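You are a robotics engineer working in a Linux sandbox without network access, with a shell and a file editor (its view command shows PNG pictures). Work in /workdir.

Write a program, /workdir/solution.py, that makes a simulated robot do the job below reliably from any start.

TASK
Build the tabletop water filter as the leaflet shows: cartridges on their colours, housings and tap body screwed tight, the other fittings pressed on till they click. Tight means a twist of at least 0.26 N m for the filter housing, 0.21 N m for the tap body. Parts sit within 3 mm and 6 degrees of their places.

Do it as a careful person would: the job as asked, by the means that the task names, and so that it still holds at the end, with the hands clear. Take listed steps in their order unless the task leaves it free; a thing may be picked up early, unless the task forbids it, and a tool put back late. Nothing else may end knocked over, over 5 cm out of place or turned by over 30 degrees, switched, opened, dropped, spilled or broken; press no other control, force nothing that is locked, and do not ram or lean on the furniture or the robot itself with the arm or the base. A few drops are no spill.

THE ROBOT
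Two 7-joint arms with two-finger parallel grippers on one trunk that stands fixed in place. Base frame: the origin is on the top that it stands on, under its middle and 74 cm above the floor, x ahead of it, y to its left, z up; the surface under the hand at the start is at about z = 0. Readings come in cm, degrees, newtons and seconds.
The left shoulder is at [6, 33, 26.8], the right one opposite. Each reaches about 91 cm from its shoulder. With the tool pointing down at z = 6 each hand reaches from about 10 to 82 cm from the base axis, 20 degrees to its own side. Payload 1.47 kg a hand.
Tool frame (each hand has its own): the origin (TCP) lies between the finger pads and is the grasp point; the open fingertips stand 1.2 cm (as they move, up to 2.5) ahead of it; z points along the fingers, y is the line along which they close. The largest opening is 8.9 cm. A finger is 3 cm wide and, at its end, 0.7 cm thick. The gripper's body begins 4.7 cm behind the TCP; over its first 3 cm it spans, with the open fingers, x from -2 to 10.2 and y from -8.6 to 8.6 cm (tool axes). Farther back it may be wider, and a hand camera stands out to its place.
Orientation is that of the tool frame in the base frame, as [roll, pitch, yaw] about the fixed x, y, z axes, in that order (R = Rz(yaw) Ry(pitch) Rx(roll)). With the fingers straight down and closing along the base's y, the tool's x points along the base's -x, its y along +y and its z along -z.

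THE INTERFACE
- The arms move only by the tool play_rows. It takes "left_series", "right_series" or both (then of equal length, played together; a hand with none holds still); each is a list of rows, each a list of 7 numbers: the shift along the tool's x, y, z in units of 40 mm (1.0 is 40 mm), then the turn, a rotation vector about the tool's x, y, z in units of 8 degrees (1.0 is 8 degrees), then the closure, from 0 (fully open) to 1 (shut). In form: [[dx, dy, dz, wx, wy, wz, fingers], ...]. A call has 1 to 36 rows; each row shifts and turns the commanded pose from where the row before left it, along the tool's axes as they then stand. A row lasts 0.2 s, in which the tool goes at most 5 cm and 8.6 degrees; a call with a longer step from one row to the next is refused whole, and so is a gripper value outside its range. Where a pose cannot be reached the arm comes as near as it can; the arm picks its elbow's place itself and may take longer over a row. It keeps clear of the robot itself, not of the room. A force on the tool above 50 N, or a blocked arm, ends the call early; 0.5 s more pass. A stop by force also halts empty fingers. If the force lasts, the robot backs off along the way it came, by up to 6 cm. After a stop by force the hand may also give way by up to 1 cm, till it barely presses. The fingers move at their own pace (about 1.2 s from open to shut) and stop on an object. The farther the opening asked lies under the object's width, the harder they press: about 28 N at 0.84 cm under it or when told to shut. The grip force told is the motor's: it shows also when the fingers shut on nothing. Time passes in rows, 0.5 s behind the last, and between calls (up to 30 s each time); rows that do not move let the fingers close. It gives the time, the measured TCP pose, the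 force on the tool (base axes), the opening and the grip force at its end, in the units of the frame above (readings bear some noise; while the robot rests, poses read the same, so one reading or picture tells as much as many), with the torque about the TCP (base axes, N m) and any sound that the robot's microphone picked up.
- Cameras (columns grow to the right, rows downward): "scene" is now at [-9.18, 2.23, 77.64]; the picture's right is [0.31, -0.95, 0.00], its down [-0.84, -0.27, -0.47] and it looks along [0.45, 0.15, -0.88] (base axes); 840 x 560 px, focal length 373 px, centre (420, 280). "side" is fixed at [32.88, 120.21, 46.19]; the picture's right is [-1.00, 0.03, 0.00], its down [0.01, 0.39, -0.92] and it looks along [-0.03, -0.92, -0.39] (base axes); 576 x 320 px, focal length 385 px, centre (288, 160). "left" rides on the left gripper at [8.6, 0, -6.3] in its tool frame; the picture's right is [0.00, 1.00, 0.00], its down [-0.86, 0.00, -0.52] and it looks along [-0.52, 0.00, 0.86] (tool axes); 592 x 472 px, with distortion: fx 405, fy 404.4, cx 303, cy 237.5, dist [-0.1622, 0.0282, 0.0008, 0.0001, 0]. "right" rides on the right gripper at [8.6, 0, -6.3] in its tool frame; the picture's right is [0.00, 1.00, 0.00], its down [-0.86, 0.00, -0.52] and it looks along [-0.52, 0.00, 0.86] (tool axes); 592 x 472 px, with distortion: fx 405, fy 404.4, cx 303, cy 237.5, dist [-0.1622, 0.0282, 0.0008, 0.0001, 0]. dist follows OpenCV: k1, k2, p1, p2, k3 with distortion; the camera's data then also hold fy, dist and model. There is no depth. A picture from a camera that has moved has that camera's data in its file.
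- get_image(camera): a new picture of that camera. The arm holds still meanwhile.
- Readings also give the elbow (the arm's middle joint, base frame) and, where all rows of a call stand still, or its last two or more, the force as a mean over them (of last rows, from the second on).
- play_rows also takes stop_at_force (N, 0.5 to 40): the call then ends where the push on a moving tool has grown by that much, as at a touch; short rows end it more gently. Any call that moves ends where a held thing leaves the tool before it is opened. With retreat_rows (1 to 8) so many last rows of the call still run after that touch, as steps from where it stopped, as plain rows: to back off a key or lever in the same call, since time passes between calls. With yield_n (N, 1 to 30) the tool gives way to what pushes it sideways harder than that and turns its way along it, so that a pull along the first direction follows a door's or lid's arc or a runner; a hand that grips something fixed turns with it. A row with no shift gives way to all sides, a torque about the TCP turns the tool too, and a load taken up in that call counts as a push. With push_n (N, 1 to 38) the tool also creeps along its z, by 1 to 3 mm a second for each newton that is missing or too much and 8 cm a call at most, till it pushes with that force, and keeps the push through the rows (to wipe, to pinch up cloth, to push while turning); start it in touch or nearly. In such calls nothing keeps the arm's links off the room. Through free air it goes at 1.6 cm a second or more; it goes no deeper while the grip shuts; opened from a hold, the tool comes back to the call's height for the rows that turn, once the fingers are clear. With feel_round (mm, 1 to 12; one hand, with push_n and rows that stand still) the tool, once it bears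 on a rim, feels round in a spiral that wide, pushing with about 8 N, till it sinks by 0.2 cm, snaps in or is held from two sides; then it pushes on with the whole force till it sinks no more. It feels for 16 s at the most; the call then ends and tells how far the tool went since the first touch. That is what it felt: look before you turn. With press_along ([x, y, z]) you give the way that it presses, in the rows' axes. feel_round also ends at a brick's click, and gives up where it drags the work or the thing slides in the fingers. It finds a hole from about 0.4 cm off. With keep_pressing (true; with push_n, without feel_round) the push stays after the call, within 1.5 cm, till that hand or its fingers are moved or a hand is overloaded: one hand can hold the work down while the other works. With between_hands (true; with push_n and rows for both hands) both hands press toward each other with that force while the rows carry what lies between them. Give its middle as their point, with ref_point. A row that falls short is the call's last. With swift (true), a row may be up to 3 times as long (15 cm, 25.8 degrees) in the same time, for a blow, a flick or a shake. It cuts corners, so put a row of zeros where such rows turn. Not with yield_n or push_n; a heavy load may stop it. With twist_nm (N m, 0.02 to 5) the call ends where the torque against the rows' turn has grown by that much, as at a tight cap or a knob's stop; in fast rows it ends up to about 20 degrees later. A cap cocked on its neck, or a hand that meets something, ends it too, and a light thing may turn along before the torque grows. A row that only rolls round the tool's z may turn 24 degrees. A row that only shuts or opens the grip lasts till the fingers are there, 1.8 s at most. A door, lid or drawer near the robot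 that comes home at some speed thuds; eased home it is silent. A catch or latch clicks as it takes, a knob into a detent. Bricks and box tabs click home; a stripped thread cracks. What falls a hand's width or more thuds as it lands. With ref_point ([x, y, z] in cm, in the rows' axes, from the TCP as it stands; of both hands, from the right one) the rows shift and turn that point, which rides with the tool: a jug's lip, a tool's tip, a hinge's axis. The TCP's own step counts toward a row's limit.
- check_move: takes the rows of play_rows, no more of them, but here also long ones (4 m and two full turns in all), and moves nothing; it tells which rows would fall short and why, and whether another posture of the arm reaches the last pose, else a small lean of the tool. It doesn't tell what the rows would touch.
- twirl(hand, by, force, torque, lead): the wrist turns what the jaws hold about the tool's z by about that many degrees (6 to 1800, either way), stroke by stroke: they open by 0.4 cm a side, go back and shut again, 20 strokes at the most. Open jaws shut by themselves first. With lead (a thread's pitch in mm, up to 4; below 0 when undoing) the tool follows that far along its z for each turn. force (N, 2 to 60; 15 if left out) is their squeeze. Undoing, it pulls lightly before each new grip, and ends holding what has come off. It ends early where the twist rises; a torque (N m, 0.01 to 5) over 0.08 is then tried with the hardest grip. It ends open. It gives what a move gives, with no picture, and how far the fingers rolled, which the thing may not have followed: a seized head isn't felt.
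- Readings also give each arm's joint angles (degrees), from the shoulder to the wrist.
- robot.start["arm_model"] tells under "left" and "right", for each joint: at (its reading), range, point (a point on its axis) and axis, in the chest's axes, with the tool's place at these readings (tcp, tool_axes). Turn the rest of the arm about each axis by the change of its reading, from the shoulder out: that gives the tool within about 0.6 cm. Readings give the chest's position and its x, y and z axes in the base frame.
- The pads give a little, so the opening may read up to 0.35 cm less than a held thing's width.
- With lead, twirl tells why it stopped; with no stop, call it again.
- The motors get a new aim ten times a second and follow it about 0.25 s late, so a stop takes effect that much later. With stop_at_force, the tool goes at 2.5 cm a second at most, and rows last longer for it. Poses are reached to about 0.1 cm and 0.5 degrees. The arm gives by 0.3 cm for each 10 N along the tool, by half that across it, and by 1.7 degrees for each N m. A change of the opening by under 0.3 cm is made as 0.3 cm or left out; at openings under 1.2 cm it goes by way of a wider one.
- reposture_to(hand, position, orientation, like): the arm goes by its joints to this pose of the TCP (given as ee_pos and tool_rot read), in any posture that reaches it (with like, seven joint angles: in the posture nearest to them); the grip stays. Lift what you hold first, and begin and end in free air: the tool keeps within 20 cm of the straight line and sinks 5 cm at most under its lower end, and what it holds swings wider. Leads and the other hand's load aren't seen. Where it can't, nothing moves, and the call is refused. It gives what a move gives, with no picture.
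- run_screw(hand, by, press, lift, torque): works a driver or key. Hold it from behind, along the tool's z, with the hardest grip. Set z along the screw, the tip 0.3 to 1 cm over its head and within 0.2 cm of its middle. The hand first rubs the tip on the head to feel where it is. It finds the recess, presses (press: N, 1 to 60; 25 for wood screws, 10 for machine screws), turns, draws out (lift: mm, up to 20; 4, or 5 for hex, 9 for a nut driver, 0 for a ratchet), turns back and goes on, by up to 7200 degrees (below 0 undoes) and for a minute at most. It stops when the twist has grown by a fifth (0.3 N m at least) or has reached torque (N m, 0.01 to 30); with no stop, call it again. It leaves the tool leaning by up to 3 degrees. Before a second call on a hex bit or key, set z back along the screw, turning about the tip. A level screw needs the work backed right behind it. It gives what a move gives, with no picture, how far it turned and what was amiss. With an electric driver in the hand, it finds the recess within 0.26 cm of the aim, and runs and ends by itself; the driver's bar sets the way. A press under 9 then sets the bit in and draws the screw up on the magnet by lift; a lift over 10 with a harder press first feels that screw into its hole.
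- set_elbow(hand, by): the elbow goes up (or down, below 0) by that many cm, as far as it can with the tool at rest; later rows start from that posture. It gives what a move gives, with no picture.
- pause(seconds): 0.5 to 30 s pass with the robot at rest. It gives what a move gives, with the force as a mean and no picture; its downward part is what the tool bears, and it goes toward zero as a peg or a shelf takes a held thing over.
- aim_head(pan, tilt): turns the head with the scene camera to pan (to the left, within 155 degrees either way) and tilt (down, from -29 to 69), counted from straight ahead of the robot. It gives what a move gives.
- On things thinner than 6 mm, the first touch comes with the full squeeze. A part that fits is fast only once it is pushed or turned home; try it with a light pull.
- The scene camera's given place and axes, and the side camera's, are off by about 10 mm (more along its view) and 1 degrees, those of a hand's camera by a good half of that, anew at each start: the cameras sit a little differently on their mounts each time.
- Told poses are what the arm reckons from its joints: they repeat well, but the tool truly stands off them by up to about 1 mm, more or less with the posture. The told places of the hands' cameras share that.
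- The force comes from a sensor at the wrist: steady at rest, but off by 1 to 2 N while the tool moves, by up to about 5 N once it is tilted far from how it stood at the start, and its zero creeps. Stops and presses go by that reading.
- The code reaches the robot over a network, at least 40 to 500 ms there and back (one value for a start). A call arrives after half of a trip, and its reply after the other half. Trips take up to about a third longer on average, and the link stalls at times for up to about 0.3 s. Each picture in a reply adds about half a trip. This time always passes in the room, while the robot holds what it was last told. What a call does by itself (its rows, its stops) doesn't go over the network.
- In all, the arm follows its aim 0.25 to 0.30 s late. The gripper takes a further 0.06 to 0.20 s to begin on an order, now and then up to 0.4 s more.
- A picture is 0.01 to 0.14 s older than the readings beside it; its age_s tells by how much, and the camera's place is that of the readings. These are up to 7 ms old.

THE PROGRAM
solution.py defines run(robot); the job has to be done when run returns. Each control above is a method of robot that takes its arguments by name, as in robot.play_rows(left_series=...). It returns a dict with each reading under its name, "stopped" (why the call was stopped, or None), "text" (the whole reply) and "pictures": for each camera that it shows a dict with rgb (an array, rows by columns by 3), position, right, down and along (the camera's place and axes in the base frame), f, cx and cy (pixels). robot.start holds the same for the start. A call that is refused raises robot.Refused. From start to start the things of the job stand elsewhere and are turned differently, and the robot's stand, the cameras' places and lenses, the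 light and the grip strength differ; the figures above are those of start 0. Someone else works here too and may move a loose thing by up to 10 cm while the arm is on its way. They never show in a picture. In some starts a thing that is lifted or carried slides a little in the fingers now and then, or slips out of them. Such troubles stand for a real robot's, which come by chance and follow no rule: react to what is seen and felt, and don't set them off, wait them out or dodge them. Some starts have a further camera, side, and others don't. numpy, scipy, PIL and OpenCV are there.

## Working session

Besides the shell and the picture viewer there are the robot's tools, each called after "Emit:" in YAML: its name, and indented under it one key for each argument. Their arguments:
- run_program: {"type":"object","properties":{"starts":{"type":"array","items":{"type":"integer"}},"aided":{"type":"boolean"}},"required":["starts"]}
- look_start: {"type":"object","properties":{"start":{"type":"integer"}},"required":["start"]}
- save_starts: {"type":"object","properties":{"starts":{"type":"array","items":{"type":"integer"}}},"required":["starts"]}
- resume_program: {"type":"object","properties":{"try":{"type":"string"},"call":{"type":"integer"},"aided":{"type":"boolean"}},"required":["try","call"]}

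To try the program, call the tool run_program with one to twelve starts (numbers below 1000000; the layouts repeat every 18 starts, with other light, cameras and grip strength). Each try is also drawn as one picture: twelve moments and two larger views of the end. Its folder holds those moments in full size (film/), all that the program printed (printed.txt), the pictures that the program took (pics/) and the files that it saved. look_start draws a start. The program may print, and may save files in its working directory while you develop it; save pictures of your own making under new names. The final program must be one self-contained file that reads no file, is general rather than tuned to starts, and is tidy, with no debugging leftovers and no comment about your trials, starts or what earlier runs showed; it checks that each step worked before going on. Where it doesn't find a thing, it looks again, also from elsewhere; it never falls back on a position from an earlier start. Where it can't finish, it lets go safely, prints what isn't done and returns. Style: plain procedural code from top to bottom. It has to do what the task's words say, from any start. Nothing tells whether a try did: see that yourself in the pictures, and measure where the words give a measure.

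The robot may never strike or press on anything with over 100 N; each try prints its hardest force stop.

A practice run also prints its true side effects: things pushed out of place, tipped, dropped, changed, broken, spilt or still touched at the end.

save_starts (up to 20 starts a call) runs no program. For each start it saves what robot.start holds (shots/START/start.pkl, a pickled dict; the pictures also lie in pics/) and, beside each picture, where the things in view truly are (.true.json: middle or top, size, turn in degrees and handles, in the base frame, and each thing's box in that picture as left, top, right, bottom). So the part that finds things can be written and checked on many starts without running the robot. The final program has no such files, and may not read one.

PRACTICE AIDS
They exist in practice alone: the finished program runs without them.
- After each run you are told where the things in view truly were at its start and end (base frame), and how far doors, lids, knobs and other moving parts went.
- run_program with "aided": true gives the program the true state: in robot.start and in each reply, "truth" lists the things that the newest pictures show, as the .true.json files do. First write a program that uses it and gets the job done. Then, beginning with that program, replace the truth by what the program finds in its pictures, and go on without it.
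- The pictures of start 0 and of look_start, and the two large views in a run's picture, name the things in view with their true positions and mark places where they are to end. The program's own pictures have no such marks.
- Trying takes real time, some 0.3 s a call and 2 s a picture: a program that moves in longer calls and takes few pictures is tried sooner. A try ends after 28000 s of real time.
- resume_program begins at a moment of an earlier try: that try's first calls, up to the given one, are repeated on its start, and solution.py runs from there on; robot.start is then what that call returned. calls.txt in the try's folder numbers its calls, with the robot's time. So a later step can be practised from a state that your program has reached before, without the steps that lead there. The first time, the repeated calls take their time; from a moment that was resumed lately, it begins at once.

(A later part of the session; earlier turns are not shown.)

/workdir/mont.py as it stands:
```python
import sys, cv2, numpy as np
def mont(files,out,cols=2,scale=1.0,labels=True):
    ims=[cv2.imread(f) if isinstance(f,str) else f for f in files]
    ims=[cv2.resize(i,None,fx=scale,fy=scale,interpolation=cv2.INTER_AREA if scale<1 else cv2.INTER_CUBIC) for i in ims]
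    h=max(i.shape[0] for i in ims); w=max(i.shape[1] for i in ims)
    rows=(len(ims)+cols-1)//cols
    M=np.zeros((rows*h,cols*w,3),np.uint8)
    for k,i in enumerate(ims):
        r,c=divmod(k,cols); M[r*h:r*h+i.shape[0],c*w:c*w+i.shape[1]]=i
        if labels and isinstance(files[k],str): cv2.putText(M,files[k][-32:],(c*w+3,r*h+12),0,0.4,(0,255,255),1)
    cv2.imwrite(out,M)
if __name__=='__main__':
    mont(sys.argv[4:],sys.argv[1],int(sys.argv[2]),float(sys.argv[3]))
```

View /workdir/v/a.png

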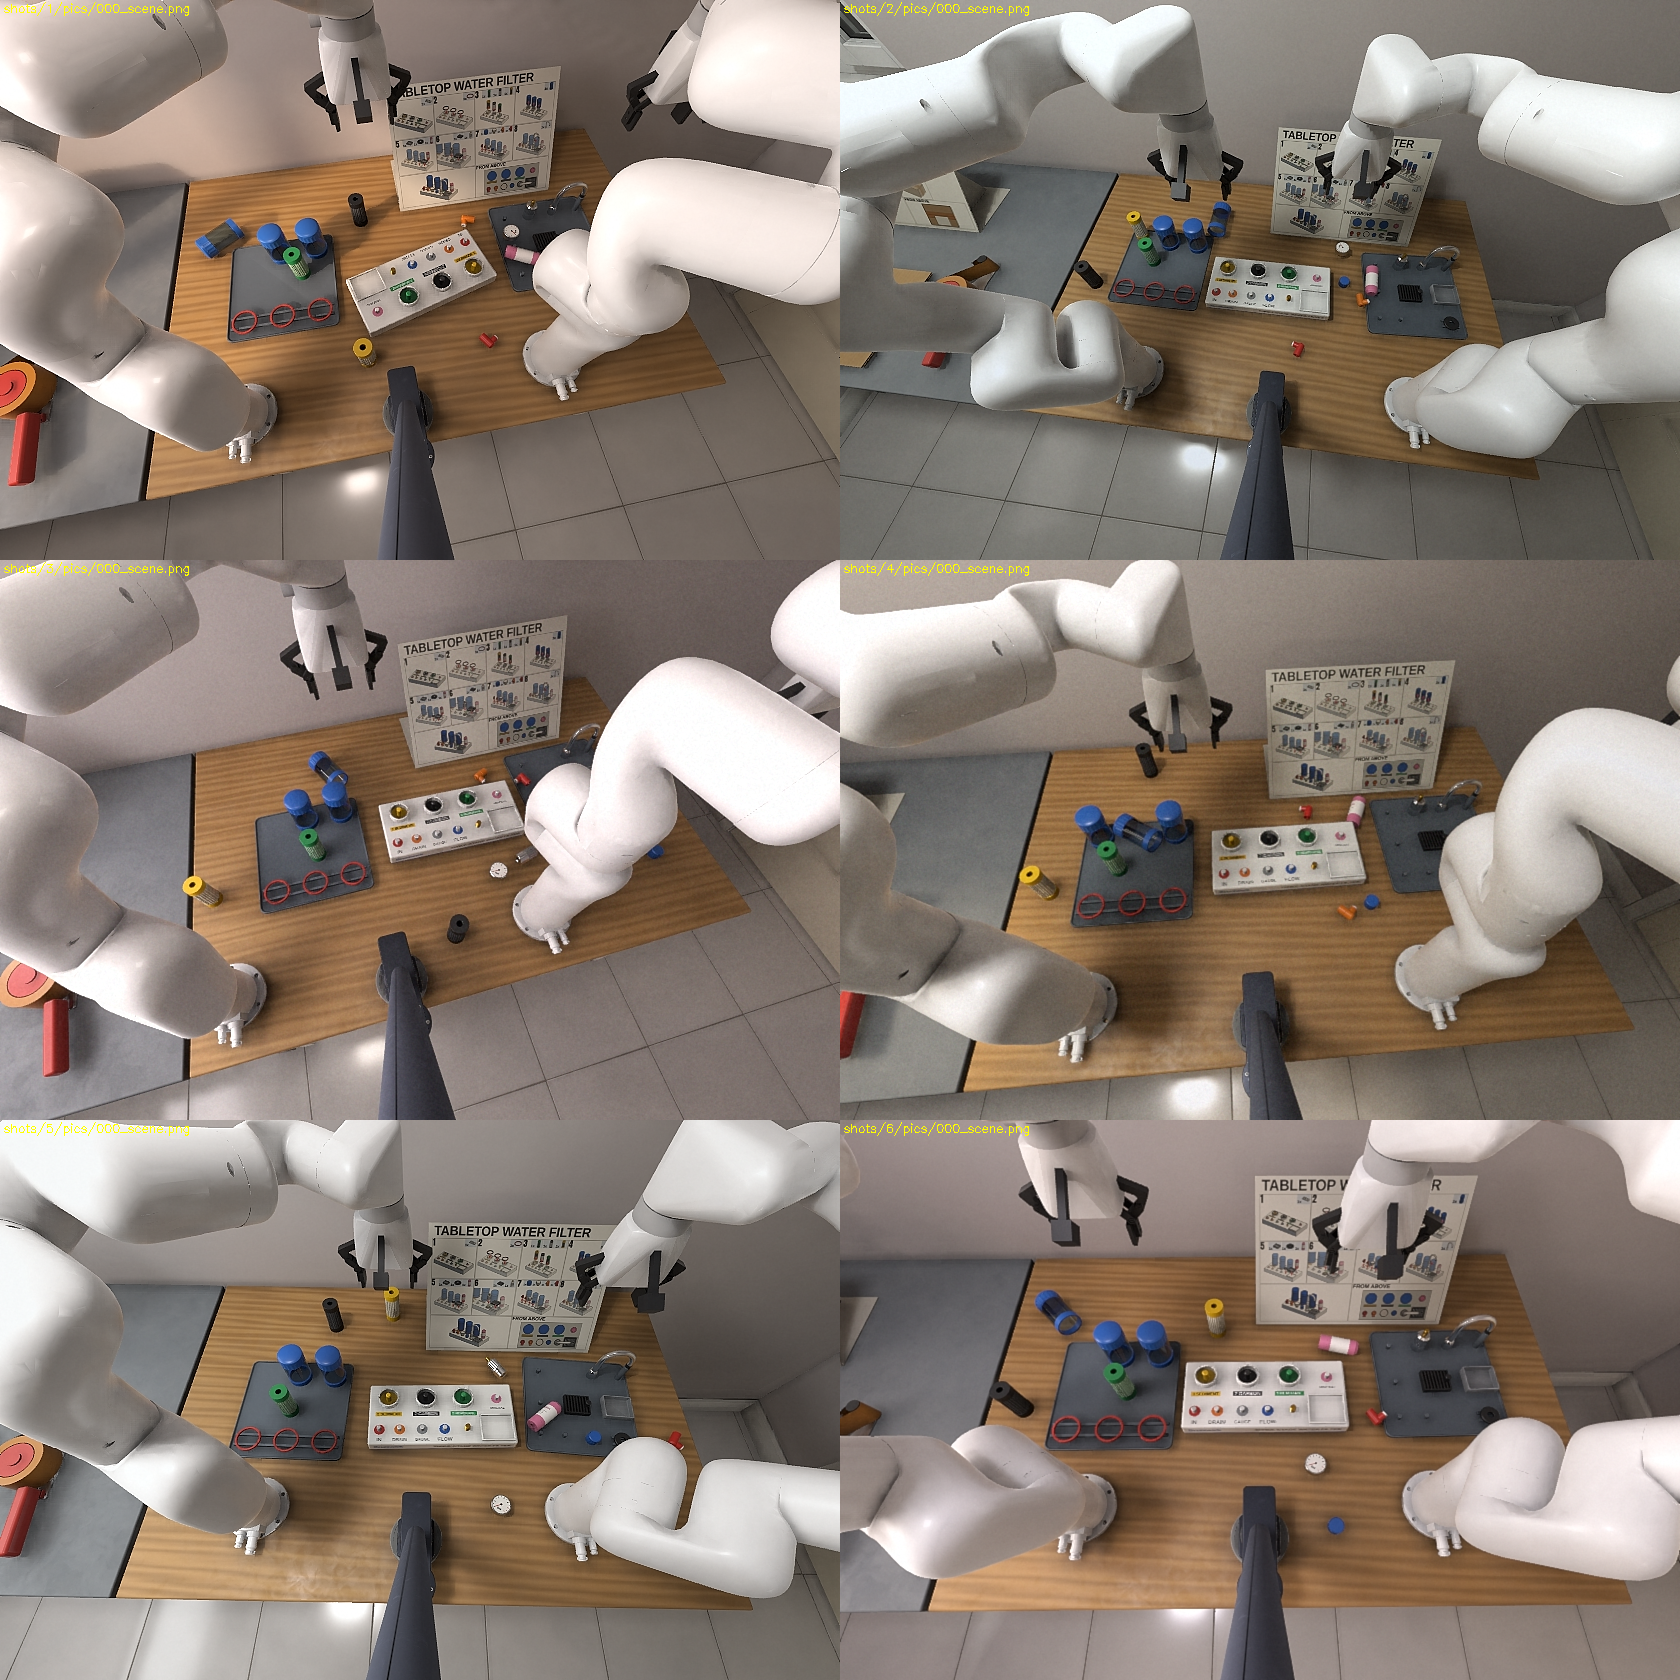

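View /workdir/v/b.png

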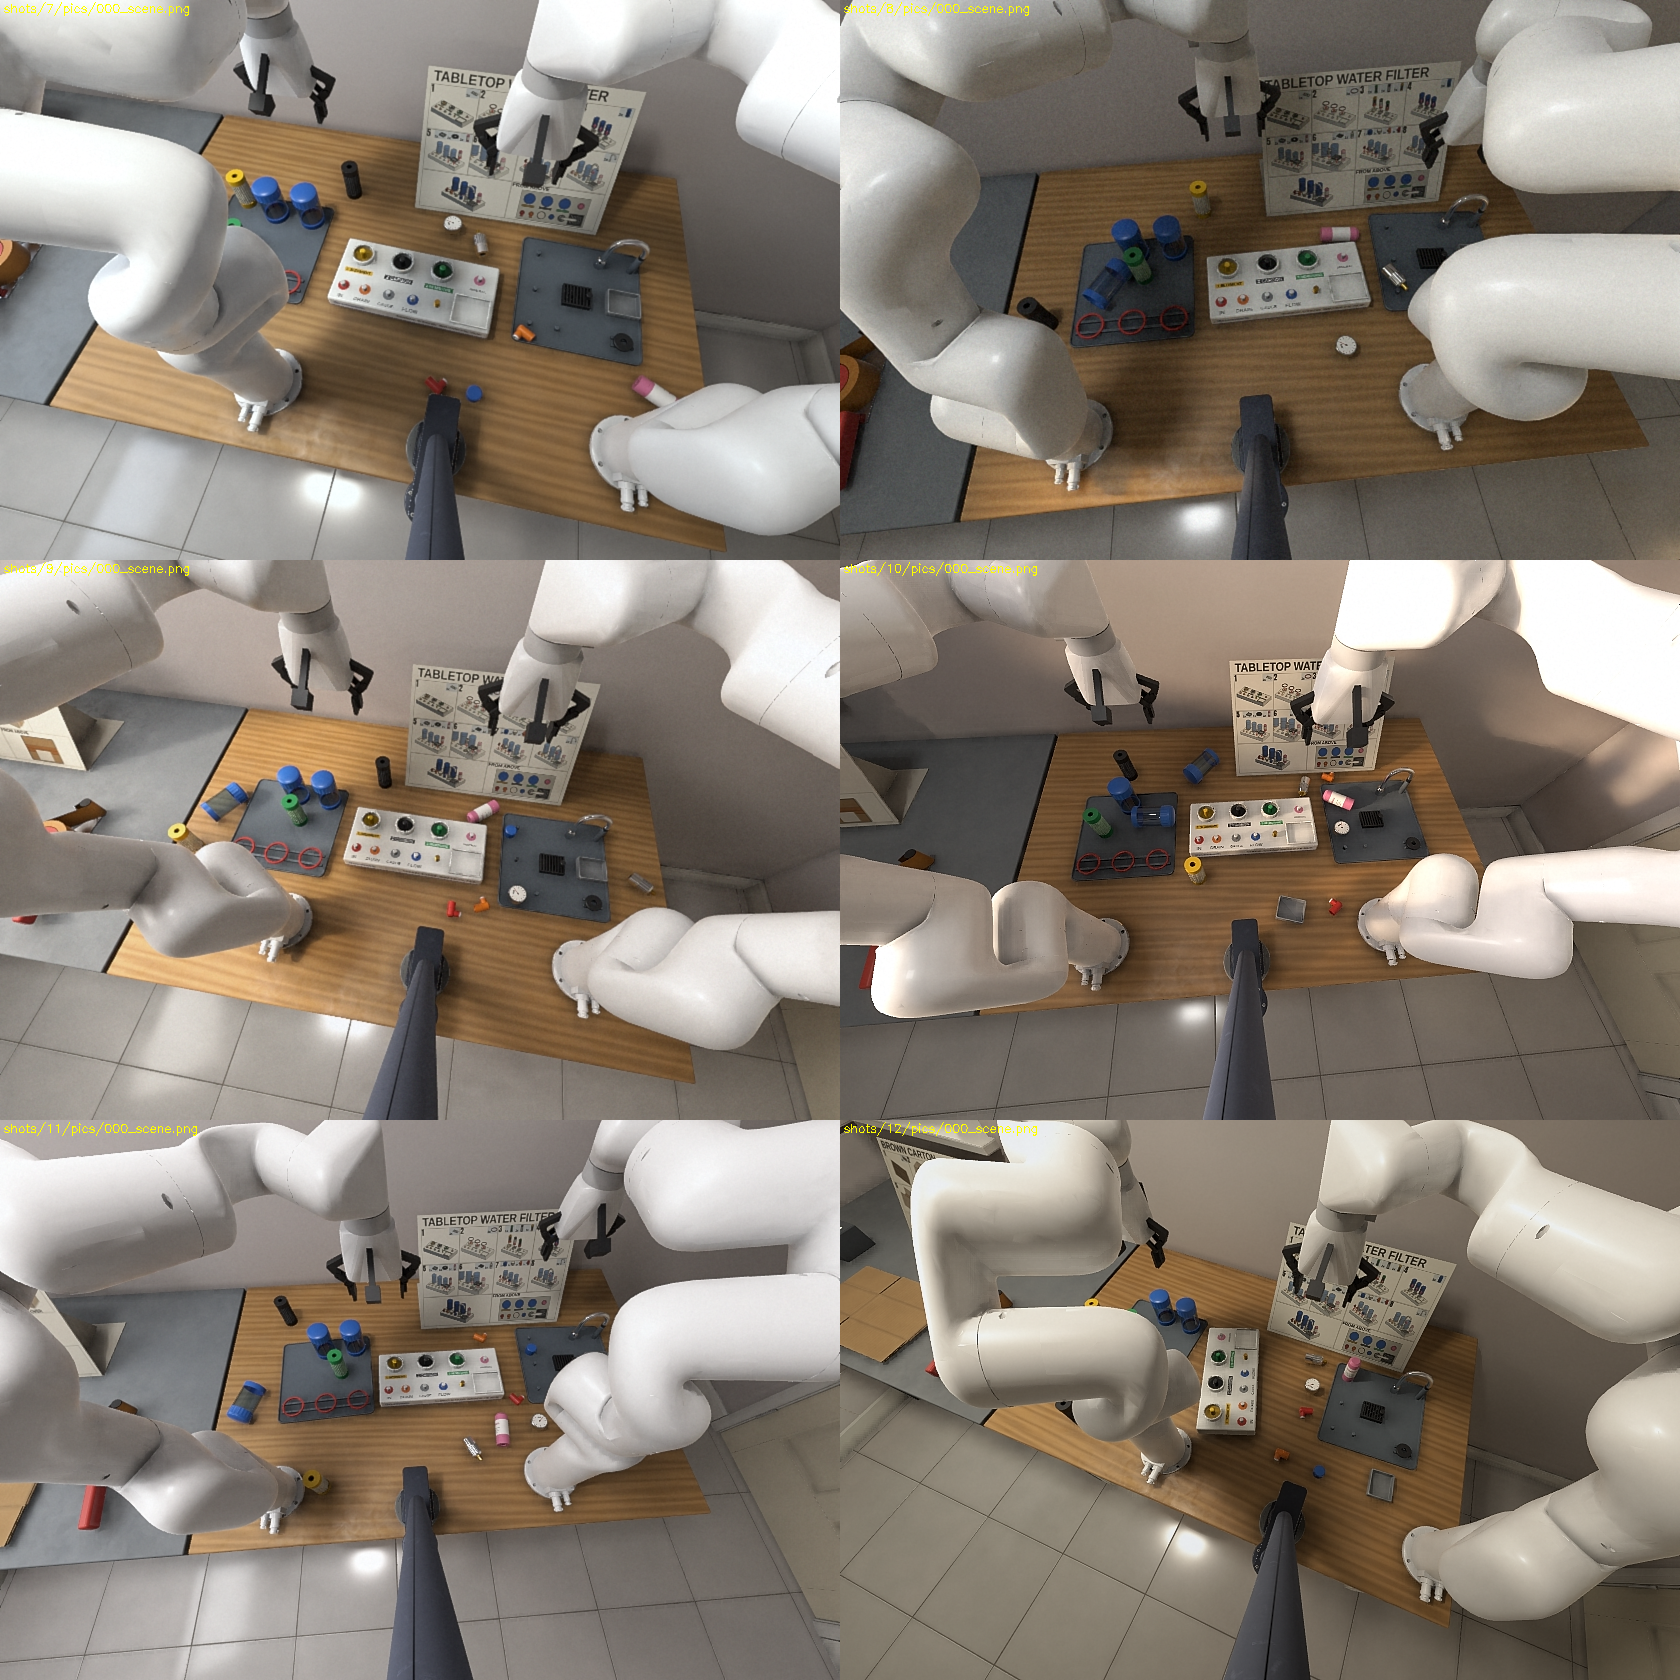

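View /workdir/v/c.png

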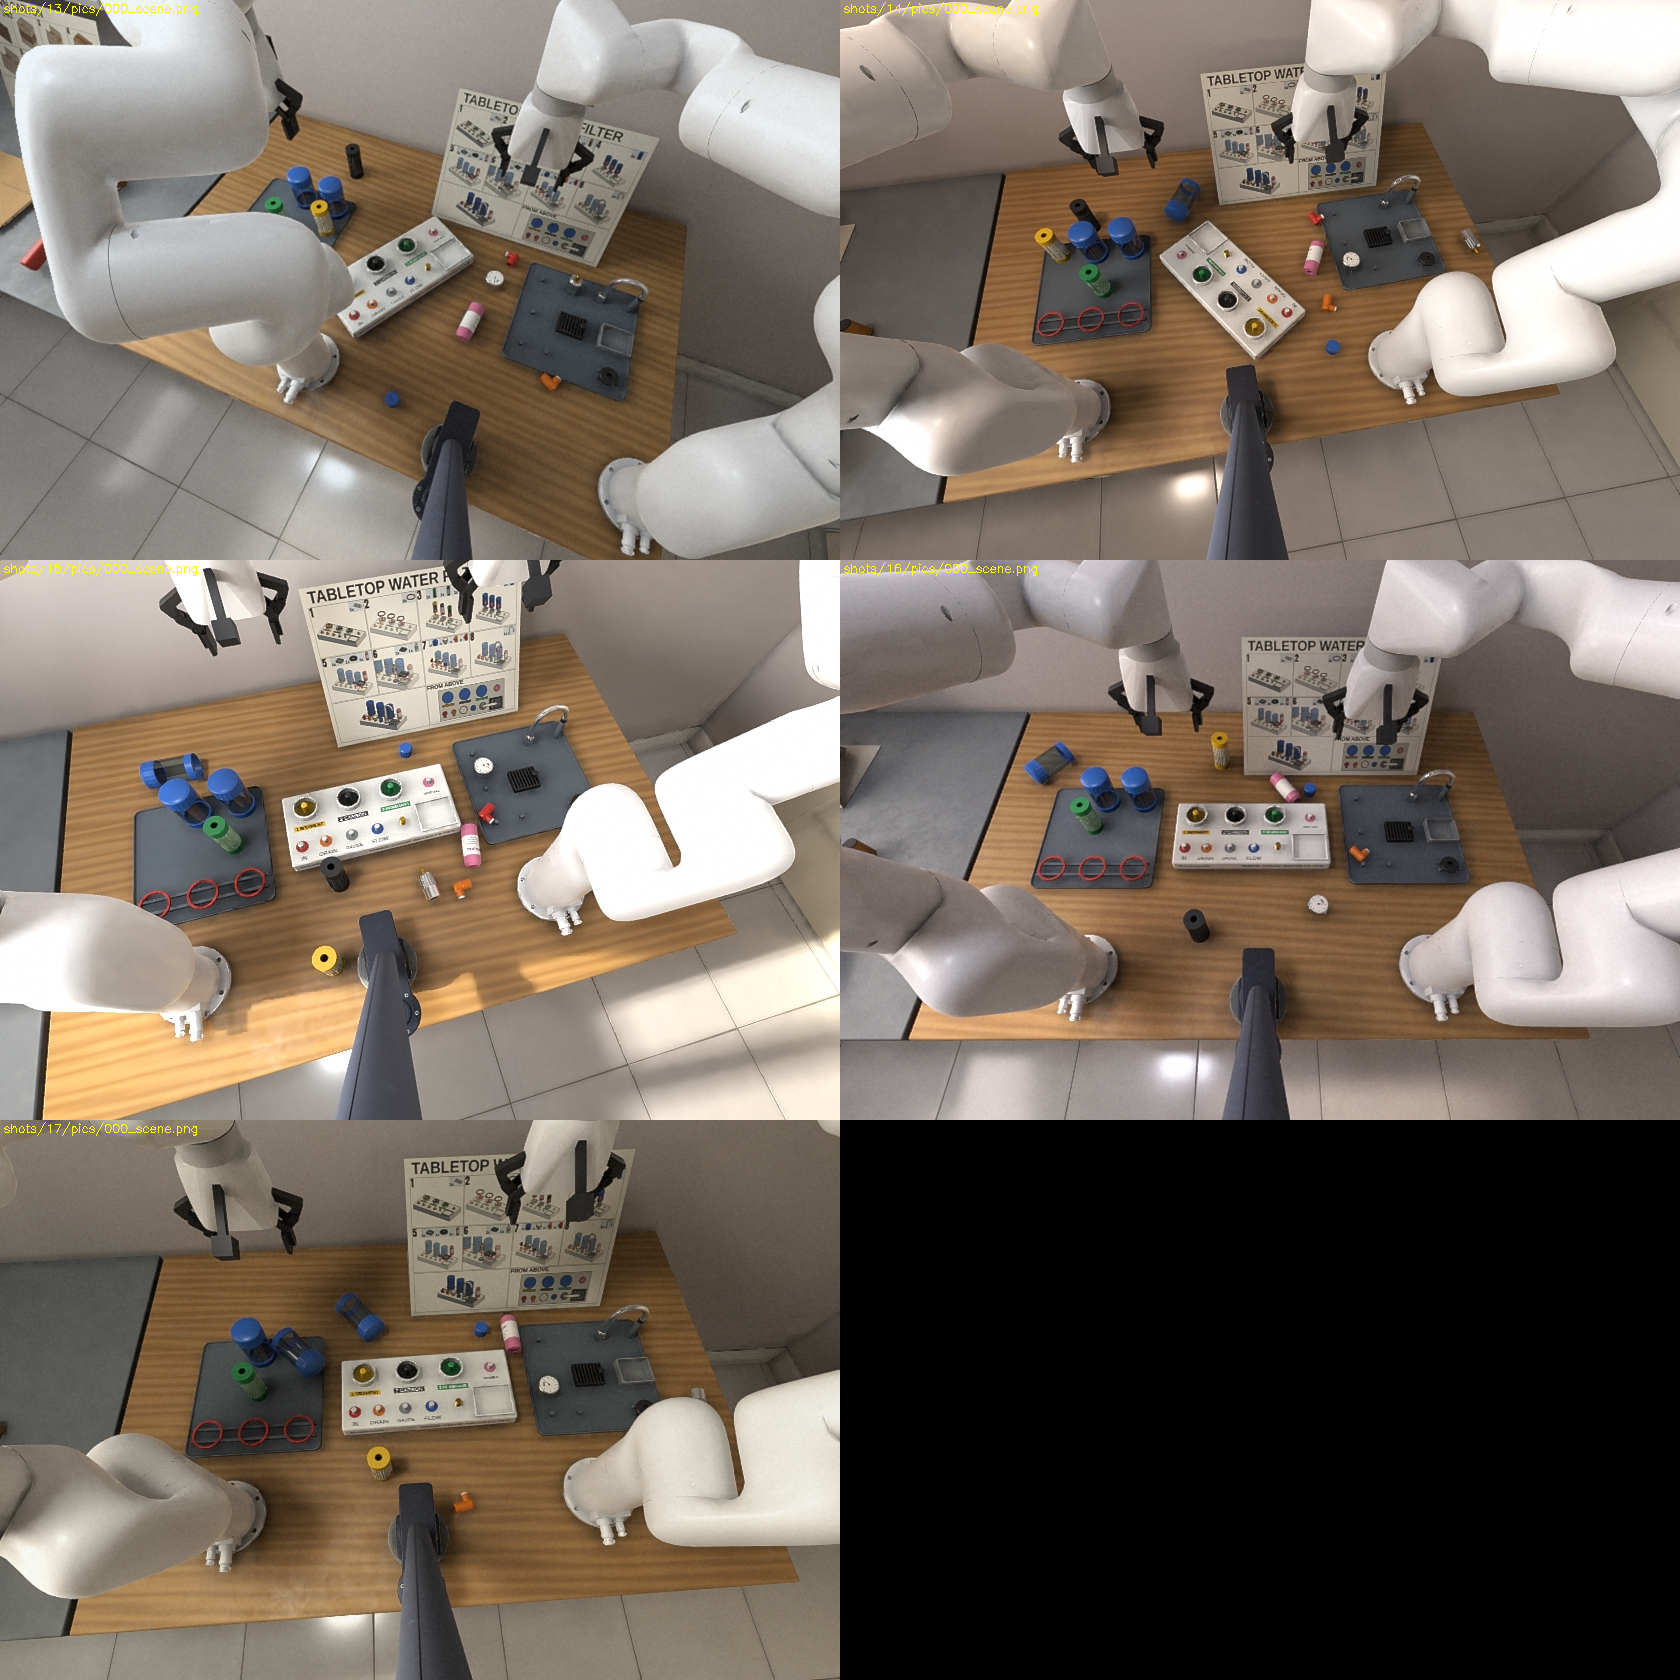

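```bash
cd /workdir && python3 - <<'E'
import json,glob,pickle
for s in range(18):
    seen={}
    for f in glob.glob(f'/workdir/shots/{s}/pics/*.true.json'):
        for t in json.load(open(f))['things']:
            seen[(t['name'],tuple(t['centre']))]=t
    d=pickle.load(open(f'shots/{s}/start.pkl','rb'))
    ab={'filter base':'BASE','filter housing':'H','sealing ring':'r','drip grid':'grid','drip well':'well','pressure gauge':'gau','tap washer':'wash'}
    o=[]
    for k,t in sorted(seen.items()):
        n=ab.get(t['name'],t['name'].split()[0])
        c=t['centre']
        if n=='r' and any(x.startswith('r(') for x in o): continue
        o.append(f"{n}({c[0]:.0f},{c[1]:.0f}"+(f",y{t['yaw']:.0f}" if n in('BASE','well','grid') else '')+(f",T{t['tilt']}y{t['yaw']:.0f}" if t['tilt'] else '')+')')
    print(s,'side' in d['pictures'],' '.join(o))
    print('     ',d['left_ee_pos'],d['right_ee_pos'],d['left_joint angles'],d['right_joint angles'], d['chest position'])
E
```

```text
0 True black(35,74) grid(35,-11,y-88) well(35,-20,y-88) BASE(38,21,y-96) H(41,50,T90y56) H(44,55) H(56,61,T90y-133) green(35,55) orange(24,-3,T89y9) gau(12,-5) red(20,32,T90y-48) r(26,46) wash(27,-21) yellow(52,37)
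      [42.63, 49.17, 29.8] [38.74, 5.85, 32.04] [-34.3, -15.5, 9.3, 121.2, 2.5, 74.0, 154.0] [42.7, 5.7, 7.7, 95.1, -0.7, 79.3, -129.5] [-0.02, 0.0, 26.8]
1 True black(51,4) grid(35,-42,y-90) well(12,-53,y134) BASE(29,-8,y106) H(44,16) H(44,25) H(50,40,T90y125) green(37,20) orange(45,-24,T90y160) gau(38,-33) red(12,-20,T90y-57) r(26,16) wash(27,-51) yellow(13,7)
      [46.3, -0.86, 35.56] [37.33, -52.06, 35.06] [31.4, 10.3, 10.0, 83.6, -2.0, 86.2, -138.6] [-59.0, -23.6, 21.8, 118.0, 8.6, 84.1, 140.2] [0.01, -0.0, 26.79]
2 True black(29,53) grid(36,-36,y-88) well(36,-45,y-88) BASE(32,3,y-90) H(45,26) H(45,35) H(54,21,T90y-2) green(38,38) orange(32,-22,T90y98) gau(47,-17) red(16,-6,T90y69) r(28,26) wash(28,-45) yellow(47,44)
      [34.99, 17.56, 34.47] [44.42, -12.73, 28.86] [61.6, -32.6, -24.3, 124.4, -12.8, 86.0, -138.3] [47.0, -9.0, -17.9, 116.2, -3.0, 72.4, -150.0] [0.0, 0.01, 26.79]
3 True black(6,-13) grid(36,-53,y-89) well(36,-62,y-89) BASE(33,-20,y-92) H(43,5) H(43,14) H(55,6,T90y27) green(33,12) orange(45,-33,T90y-154) gau(17,-26) red(40,-42,T90y109) r(25,5) wash(28,-62) yellow(28,37)
      [46.23, -2.0, 35.0] [18.66, -71.02, 34.16] [31.5, 11.7, 11.1, 82.7, -2.2, 85.8, -137.5] [-72.1, -15.1, 0.5, 114.0, 0.1, 81.1, 108.3] [-0.01, 0.01, 26.8]
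4 True black(63,24) grid(36,-43,y-90) well(36,-53,y-90) BASE(34,-8,y-90) H(42,25,T90y-34) H(43,17) H(43,34) green(35,29) orange(21,-20,T90y-44) gau(13,-50) red(47,-15,T90y72) r(26,17) wash(28,-53) yellow(30,44)
      [45.24, 9.74, 28.03] [28.26, -66.26, 28.08] [26.6, -4.2, 3.9, 112.9, 0.3, 71.2, -149.6] [-89.4, -17.3, 29.5, 123.5, 8.7, 72.0, 115.9] [-0.02, -0.0, 26.81]
5 True black(54,23) grid(31,-38,y-94) well(30,-47,y-94) BASE(27,-5,y-88) H(10,47,T90y133) H(38,21) H(38,29) flow(23,-40) green(29,30) gau(7,-17) red(23,-59,T90y-128) r(21,21) wash(22,-46) yellow(58,8)
      [45.83, 6.45, 25.61] [37.4, -33.42, 30.53] [28.8, 0.7, 4.9, 111.5, -0.1, 67.7, -146.3] [60.8, -49.3, -41.4, 131.8, -30.2, 89.2, -148.8] [0.0, -0.0, 26.8]
6 True black(26,49) grid(32,-38,y-89) well(32,-47,y-89) BASE(28,-1,y-90) H(39,21) H(39,30) H(50,46,T90y43) flow(2,-14) green(30,28) gau(13,-11) red(24,-24,T90y122) r(21,21) wash(24,-47) yellow(46,9)
      [40.13, 23.06, 33.24] [35.7, -16.07, 31.74] [36.2, -25.1, -15.8, 123.0, -6.7, 81.4, -157.1] [59.9, -29.8, -23.4, 127.5, -11.5, 80.4, -138.8] [-0.0, -0.01, 26.79]
7 True black(54,29) grid(35,-24,y-92) well(35,-33,y-92) BASE(30,10,y-93) H(40,64,T90y-46) H(44,36) H(44,45) green(33,48) orange(24,-14,T90y145) gau(47,4) red(12,2,T90y-34) r(26,36) wash(26,-33) yellow(46,53)
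      [47.89, 34.89, 27.91] [38.73, -5.89, 31.06] [-61.2, -19.3, 51.7, 120.0, 15.7, 72.9, 164.2] [35.8, -10.6, 3.5, 114.6, 0.6, 75.9, -140.9] [0.01, 0.01, 26.8]
8 True black(29,42) grid(36,-42,y-94) well(35,-51,y-94) BASE(33,-9,y-89) H(36,29,T90y-123) H(44,15) H(44,24) green(38,22) orange(22,-35,T90y-111) gau(17,-18) red(29,-62,T90y-80) r(27,16) wash(26,-50) yellow(55,9)
      [51.61, -0.46, 27.15] [40.33, -38.24, 27.15] [18.2, 18.7, 22.0, 87.3, -7.2, 75.3, -139.2] [-57.5, -34.4, 39.3, 133.2, 21.7, 75.7, 151.0] [0.0, 0.01, 26.8]
9 True black(47,18) grid(30,-26,y-90) well(30,-36,y-90) BASE(29,6,y-90) H(33,57,T90y-33) H(39,31) H(39,40) green(32,38) orange(17,-10,T90y23) gau(20,-18) red(15,-4,T90y-91) r(21,31) wash(21,-36) yellow(20,60)
      [39.47, 24.16, 33.83] [37.77, -10.35, 34.59] [35.4, -26.9, -15.9, 123.4, -7.2, 82.7, -157.9] [50.0, -17.5, -12.2, 115.0, -3.7, 82.2, -141.1] [0.01, -0.0, 26.8]
10 True black(55,31) grid(34,-36,y-90) well(11,-11,y73) BASE(34,-4,y-90) H(38,23,T90y-94) H(44,30) H(55,10,T90y139) green(36,36) orange(50,-27,T90y-29) gau(31,-27) red(11,-22,T90y42) r(26,21) wash(26,-46) yellow(21,11)
      [46.47, 21.81, 29.43] [34.52, -18.52, 33.62] [73.5, -19.3, -50.5, 117.7, -15.3, 75.3, -151.3] [60.6, -34.8, -24.2, 127.2, -13.5, 85.4, -138.5] [-0.01, -0.01, 26.79]
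11 True black(58,35) grid(36,-45,y-92) well(36,-54,y-92) BASE(34,-8,y-90) H(30,43,T90y160) H(46,24) H(46,15) green(38,19) orange(47,-22,T90y-36) gau(18,-32) red(26,-29,T90y-54) r(28,31) wash(28,-54) yellow(7,22)
      [38.86, 4.95, 30.0] [47.46, -36.39, 29.86] [40.3, -9.2, 0.2, 115.0, 0.1, 74.1, -139.6] [-60.4, -19.5, 48.3, 117.8, 14.8, 75.9, 162.2] [0.0, -0.0, 26.8]
12 True black(5,59) grid(36,-13,y-88) well(17,-19,y-176) BASE(31,26,y20) H(23,73,T90y126) H(44,46) H(44,54) green(35,59) orange(15,6,T90y177) gau(37,4) red(29,4,T90y-165) r(27,46) wash(28,-23) yellow(35,72)
      [35.22, 47.19, 32.75] [38.36, 7.78, 33.7] [-51.5, -32.2, 19.1, 128.2, 10.2, 82.7, 143.7] [48.2, 8.5, 3.7, 88.8, -0.6, 82.8, -128.1] [-0.0, 0.01, 26.79]
13 True black(58,48) grid(34,-16,y-91) well(34,-25,y-91) BASE(32,24,y-32) H(44,46) H(44,55) flow(5,14) green(34,56) orange(21,-14,T90y-27) gau(38,3) red(46,1,T90y75) r(26,46) wash(26,-25) yellow(37,46)
      [33.06, 47.31, 35.05] [46.13, 2.74, 27.79] [-54.6, -35.7, 18.5, 126.6, 10.7, 87.7, 140.1] [33.5, 11.9, 9.2, 94.2, -2.0, 74.1, -137.1] [0.01, -0.01, 26.81]
14 True black(51,32) grid(36,-38,y-88) well(36,-47,y-88) BASE(28,-0,y34) H(42,22) H(42,30) H(53,9,T90y151) green(32,28) orange(21,-22,T90y-114) gau(29,-28) red(44,-24,T90y108) r(25,22) wash(28,-47) yellow(43,39)
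      [43.63, 15.42, 27.08] [41.71, -19.92, 25.93] [39.7, -12.1, -13.4, 122.3, -3.0, 69.5, -152.4] [80.2, -31.0, -50.4, 129.1, -24.4, 73.5, -138.4] [-0.01, -0.02, 26.8]
15 True black(18,5) grid(30,-36,y-90) well(5,-48,y-137) BASE(29,-4,y-90) H(39,21) H(39,30) H(49,34,T90y89) green(30,24) orange(10,-17,T90y-176) gau(33,-28) red(24,-26,T90y-145) r(21,21) wash(21,-46) yellow(3,9)
      [48.94, 9.16, 30.09] [40.77, -28.08, 34.69] [16.7, 2.4, 12.6, 102.1, -0.5, 75.5, -150.5] [85.7, -49.3, -48.5, 118.4, -34.9, 97.6, -136.0] [0.01, -0.0, 26.79]
16 True black(13,12) grid(35,-31,y-90) well(35,-40,y-90) BASE(34,2,y-90) H(44,26) H(44,35) H(54,50,T90y140) green(37,37) orange(30,-22,T90y-49) gau(18,-12) red(20,-48,T90y122) r(26,26) wash(27,-40) yellow(56,9)
      [43.47, 15.85, 26.22] [42.22, -19.06, 25.71] [39.4, -12.5, -13.6, 124.2, -3.1, 68.0, -152.7] [81.1, -28.8, -51.1, 128.3, -23.2, 72.2, -138.7] [0.02, 0.0, 26.81]
17 True black(17,48) grid(30,-36,y-90) well(30,-46,y-90) BASE(28,-4,y-89) H(37,22,T90y133) H(39,30) H(45,9,T90y-143) green(30,30) orange(6,-8,T90y13) gau(26,-27) red(4,-48,T90y-133) r(21,21) wash(21,-46) yellow(12,6)
      [40.94, 21.77, 28.82] [41.0, -21.37, 32.26] [37.6, -22.6, -16.6, 128.3, -6.8, 73.7, -155.7] [78.8, -34.3, -45.4, 121.4, -23.8, 84.6, -138.9] [-0.0, -0.02, 26.81]
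```

```bash
cd /workdir && cat > lib0.py <<'E'
import numpy as np, pickle, time
from scipy.spatial.transform import Rotation as Rot
S={}
def note(r):
    S['r']=r; return r
def pose(h):
    r=S['r']; return np.array(r[h+'_ee_pos'],float), Rot.from_euler('xyz',r[h+'_tool_rot'],degrees=True).as_matrix()
def down(yaw=0,pitch=0,roll=0):
    # yaw 0: camera toward the robot ; pitch>0 tips the fingers away from camera side
    R=Rot.from_euler('z',yaw,degrees=True).as_matrix()@np.diag([-1.,1,-1])
    return R@Rot.from_euler('y',-pitch,degrees=True).as_matrix()@Rot.from_euler('x',roll,degrees=True).as_matrix()
def rows(p0,R0,p1,R1,g,step=4.0,turn=7.5):
    rv=Rot.from_matrix(R0.T@R1).as_rotvec()
    n=int(max(1,np.ceil(np.linalg.norm(p1-p0)/step),np.ceil(np.degrees(np.linalg.norm(rv))/turn)))
    out=[];R=R0
    for i in range(n):
        d=R.T@(p1-p0)/n
        out.append([*(d/4.0),*(np.degrees(rv)/n/8),g]); R=R@Rot.from_rotvec(rv/n).as_matrix()
    return [[float(x) for x in r] for r in out]
def move(robot,h,p,R=None,g=0,step=4.0,turn=7.5,verbose=False,**kw):
    p0,R0=pose(h)
    if R is None: R=R0
    rs=rows(p0,R0,np.array(p,float),R,g,step,turn)
    for i in range(0,len(rs),36):
        r=note(robot.play_rows(**{h+'_series':rs[i:i+36]},**kw))
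        if verbose or r['stopped']: print(r['text'])
        if r['stopped']: break
    return r
def snap(robot,cam,name):
    r=robot.get_image(camera=cam)
    pickle.dump(r,open(name+'.pkl','wb'))
    return r
E
cat > solution.py <<'E'
import sys; sys.path.insert(0,'/workdir')
from lib0 import *
import os
def run(robot):
    print(os.getcwd(), [a for a in dir(robot) if not a.startswith('_')])
    note(robot.start)
    print([ (t['name'],t['centre']) for t in robot.start.get('truth',[])])
    t=time.time()
    r=move(robot,'right',[38,-5,32],down(0,25),verbose=True)
    print(time.time()-t, list(r.keys()), list(r['pictures'].keys()))
    r=snap(robot,'right','a0'); print(r['text'], time.time()-t)
    k=0
    for y in (-8,0,8,16):
        for z,x in ((26,48),(18,44)):
            move(robot,'right',[x,y,z],down(0,25))
            r=snap(robot,'right','l%d'%k);k+=1
    print([ (t['name'],t['centre']) for t in r.get('truth',[])])
    print(time.time()-t)
E
```

```text
(no output)
```

Emit:
run_program:
  starts: [0]
  aided: true

```text
start 0: the program ran to its end; ended at 18 s after 18 calls; force stops 0; side effects: none; picture: runs/002_start0/film.png
truly, at the start (base frame, cm): filter base middle [37.6, 21.1, 3.1], turned -96.0 degrees; sealing ring middle [26.4, 63.6, 1.4], turned -90.0 degrees; yellow cartridge middle [52.2, 36.7, 4.6], turned 145.0 degrees; sealing ring middle [26.4, 55.0, 1.4], turned -90.0 degrees; black cartridge middle [35.4, 73.8, 4.6], turned 71.0 degrees; sealing ring middle [26.4, 46.4, 1.4], turned -90.0 degrees; green cartridge middle [35.0, 55.0, 5.1], turned -90.0 degrees; tap washer middle [26.9, -20.6, 1.5], turned -88.0 degrees; drip well middle [35.2, -20.4, 1.4], turned -88.0 degrees; drip grid middle [34.9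, -11.1, 1.8], turned -88.0 degrees; filter housing middle [56.1, 61.2, 2.8], turned -133.0 degrees; filter housing middle [43.6, 55.0, 5.6], turned -90.0 degrees; filter housing middle [41.2, 49.9, 3.3], turned 56.0 degrees; red elbow middle [20.3, 31.5, 0.8], turned -48.0 degrees; orange elbow middle [24.0, -3.2, 1.4], turned 9.0 degrees; pressure gauge middle [12.0, -4.8, 1.7], turned 151.0 degrees
truly, at the end (base frame, cm): filter base middle [37.6, 21.1, 3.1], turned -96.0 degrees; sealing ring middle [26.4, 63.6, 1.4], turned -90.0 degrees; yellow cartridge middle [52.2, 36.7, 4.6], turned 145.0 degrees; sealing ring middle [26.4, 55.0, 1.4], turned -90.0 degrees; black cartridge middle [35.4, 73.8, 4.6], turned 71.0 degrees; sealing ring middle [26.4, 46.4, 1.4], turned -90.0 degrees; green cartridge middle [35.0, 55.0, 5.1], turned -90.0 degrees; tap washer middle [26.9, -20.6, 1.5], turned -88.0 degrees; drip well middle [35.2, -20.4, 1.4], turned -88.0 degrees; drip grid middle [34.9, -11.1, 1.8], turned -88.0 degrees; filter housing middle [56.1, 61.2, 2.8], turned -133.0 degrees; filter housing middle [43.6, 55.0, 5.6], turned -90.0 degrees; filter housing middle [41.2, 49.9, 3.3], turned 56.0 degrees; red elbow middle [20.3, 31.5, 0.8], turned -48.0 degrees; orange elbow middle [24.0, -3.2, 1.4], turned 9.0 degrees; pressure gauge middle [12.0, -4.8, 1.7], turned 151.0 degrees
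'Refused', 'start']
[('filter base', [37.6, 21.1, 3.1]), ('sealing ring', [26.4, 63.6, 1.4]), ('yellow cartridge', [52.2, 36.7, 4.6]), ('sealing ring', [26.4, 55.0, 1.4]), ('black cartridge', [35.4, 73.8, 4.6]), ('sealing ring', [26.4, 46.4, 1.4]), ('green cartridge', [35.0, 55.0, 5.1]), ('tap washer', [26.9, -20.6, 1.5]), ('drip well', [35.2, -20.4, 1.4]), ('drip grid', [34.9, -11.1, 1.8]), ('filter housing', [56.1, 61.2, 2.8]), ('filter housing', [43.6, 55.0, 5.6]), ('filter housing', [41.2, 49.9, 3.3]), ('red elbow', [20.3, 31.5, 0.8]), ('orange elbow', [24.0, -3.2, 1.4]), ('pressure gauge', [12.0, -4.8, 1.7])]
t: 1.7
left_ee_pos: [42.63, 49.16, 29.79]
left_tool_rot: [180.0, 0.0, -180.0]
left_contact_force: [0.0, 0.1, -0.1]
left_torque: [0.0, 0.0, 0.01]
left_opening: 8.89
left_gripper_force: 0.0
left_joint angles: [-34.3, -15.5, 9.2, 121.2, 2.5, 74.0, 154.0]
left_elbow: [4.11, 30.68, 56.41]
right_ee_pos: [37.99, -4.96, 31.98]
right_tool_rot: [179.9, 25.0, -180.0]
right_contact_force: [-0.3, 0.1, 0.0]
right_torque: [0.0, -0.08, 0.0]
right_opening: 8.89
right_gripper_force: 0.1
right_joint angles: [40.3, -24.0, 8.1, 131.6, -18.1, 56.3, -123.8]
right_elbow: [0.09, -37.1, 55.7]
right joints allow a turn about the tool's z of: [350.0, -60.0]
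chest position: [-0.02, 0.0, 26.8]
chest axes: [[1.0, -0.0001, 0.0], [0.0001, 1.0, 0.0], [0.0, 0.0, 1.0]]
head pan, tilt: [18.1, 61.7]
2.7546298503875732 ['stopped', 'text', 't', 'left_ee_pos', 'left_tool_rot', 'left_contact_force', 'left_torque', 'left_opening', 'left_gripper_force', 'left_joint angles', 'left_elbow', 'right_ee_pos', 'right_tool_rot', 'right_contact_force', 'right_torque', 'right_opening', 'right_gripper_force', 'right_joint angles', 'right_elbow', "right joints allow a turn about the tool's z of", 'chest position', 'chest axes', 'head pan, tilt', 'truth', 'pictures'] []
taken 4.230916500091553
[('filter base', [37.6, 21.1, 3.1]), ('sealing ring', [26.4, 63.6, 1.4]), ('yellow cartridge', [52.2, 36.7, 4.6]), ('sealing ring', [26.4, 55.0, 1.4]), ('black cartridge', [35.4, 73.8, 4.6]), ('sealing ring', [26.4, 46.4, 1.4]), ('green cartridge', [35.0, 55.0, 5.1]), ('tap washer', [26.9, -20.6, 1.5]), ('drip well', [35.2, -20.4, 1.4]), ('drip grid', [34.9, -11.1, 1.8]), ('filter housing', [56.1, 61.2, 2.8]), ('filter housing', [43.6, 55.0, 5.6]), ('filter housing', [41.2, 49.9, 3.3]), ('red elbow', [20.3, 31.5, 0.8]), ('orange elbow', [24.0, -3.2, 1.4]), ('pressure gauge', [12.0, -4.8, 1.7])]
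40.10806941986084
```

```bash
cd /workdir && ls runs/002_start0 runs/002_start0/* | head -60; head -3 runs/002_start0/printed.txt | cut -c1-300; cat runs/002_start0/calls.txt | cut -c1-200; python3 - <<'E'
import pickle,cv2,glob
from mont import mont
fs=sorted(glob.glob('runs/002_start0/pics/*right.png'))
print(fs)
mont([cv2.rotate(cv2.imread(f),cv2.ROTATE_180) for f in fs[1:]],'v/a.png',3,1)
E
```

```text
runs/002_start0/a0.pkl
runs/002_start0/calls.txt
runs/002_start0/film.png
runs/002_start0/l0.pkl
runs/002_start0/l1.pkl
runs/002_start0/l2.pkl
runs/002_start0/l3.pkl
runs/002_start0/l4.pkl
runs/002_start0/l5.pkl
runs/002_start0/l6.pkl
runs/002_start0/l7.pkl
runs/002_start0/printed.txt
runs/002_start0/solution.py

runs/002_start0:
a0.pkl
calls.txt
film
film.png
l0.pkl
l1.pkl
l2.pkl
l3.pkl
l4.pkl
l5.pkl
l6.pkl
l7.pkl
pics
printed.txt
solution.py

runs/002_start0/film:
00_0s.png
01_0s.png
02_6s.png
03_6s.png
04_6s.png
05_12s.png
06_12s.png
07_18s.png
08_18s.png
09_18s.png
10_18s.png
11_18s.png

runs/002_start0/pics:
000_left.json
000_left.png
000_right.json
000_right.png
000_scene.json
000_scene.png
000_side.json
000_side.png
002_right.json
002_right.png
004_right.json
004_right.png
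007_right.json
007_right.png
/workdir/runs/002_start0 ['Refused', 'start']
[('filter base', [37.6, 21.1, 3.1]), ('sealing ring', [26.4, 63.6, 1.4]), ('yellow cartridge', [52.2, 36.7, 4.6]), ('sealing ring', [26.4, 55.0, 1.4]), ('black cartridge', [35.4, 73.8, 4.6]), ('sealing ring', [26.4, 46.4, 1.4]), ('green cartridge', [35.0, 55.0, 5.1]), ('tap washer', [26.9, -20.6, 1.
t: 1.7
1 1.7 s play_rows
2 2.0 s get_image
3 3.8 s play_rows
4 4.1 s get_image
5 5.8 s play_rows
6 6.1 s get_image
7 7.9 s play_rows
8 8.2 s get_image
9 9.8 s play_rows
10 10.1 s get_image
11 11.8 s play_rows
12 12.1 s get_image
13 13.7 s play_rows
14 13.9 s get_image
15 15.7 s play_rows
16 16.0 s get_image
17 17.6 s play_rows
18 18.2 s get_image
['runs/002_start0/pics/000_right.png', 'runs/002_start0/pics/002_right.png', 'runs/002_start0/pics/004_right.png', 'runs/002_start0/pics/007_right.png', 'runs/002_start0/pics/009_right.png', 'runs/002_start0/pics/011_right.png', 'runs/002_start0/pics/014_right.png', 'runs/002_start0/pics/016_right.png', 'runs/002_start0/pics/018_right.png', 'runs/002_start0/pics/021_right.png']
```

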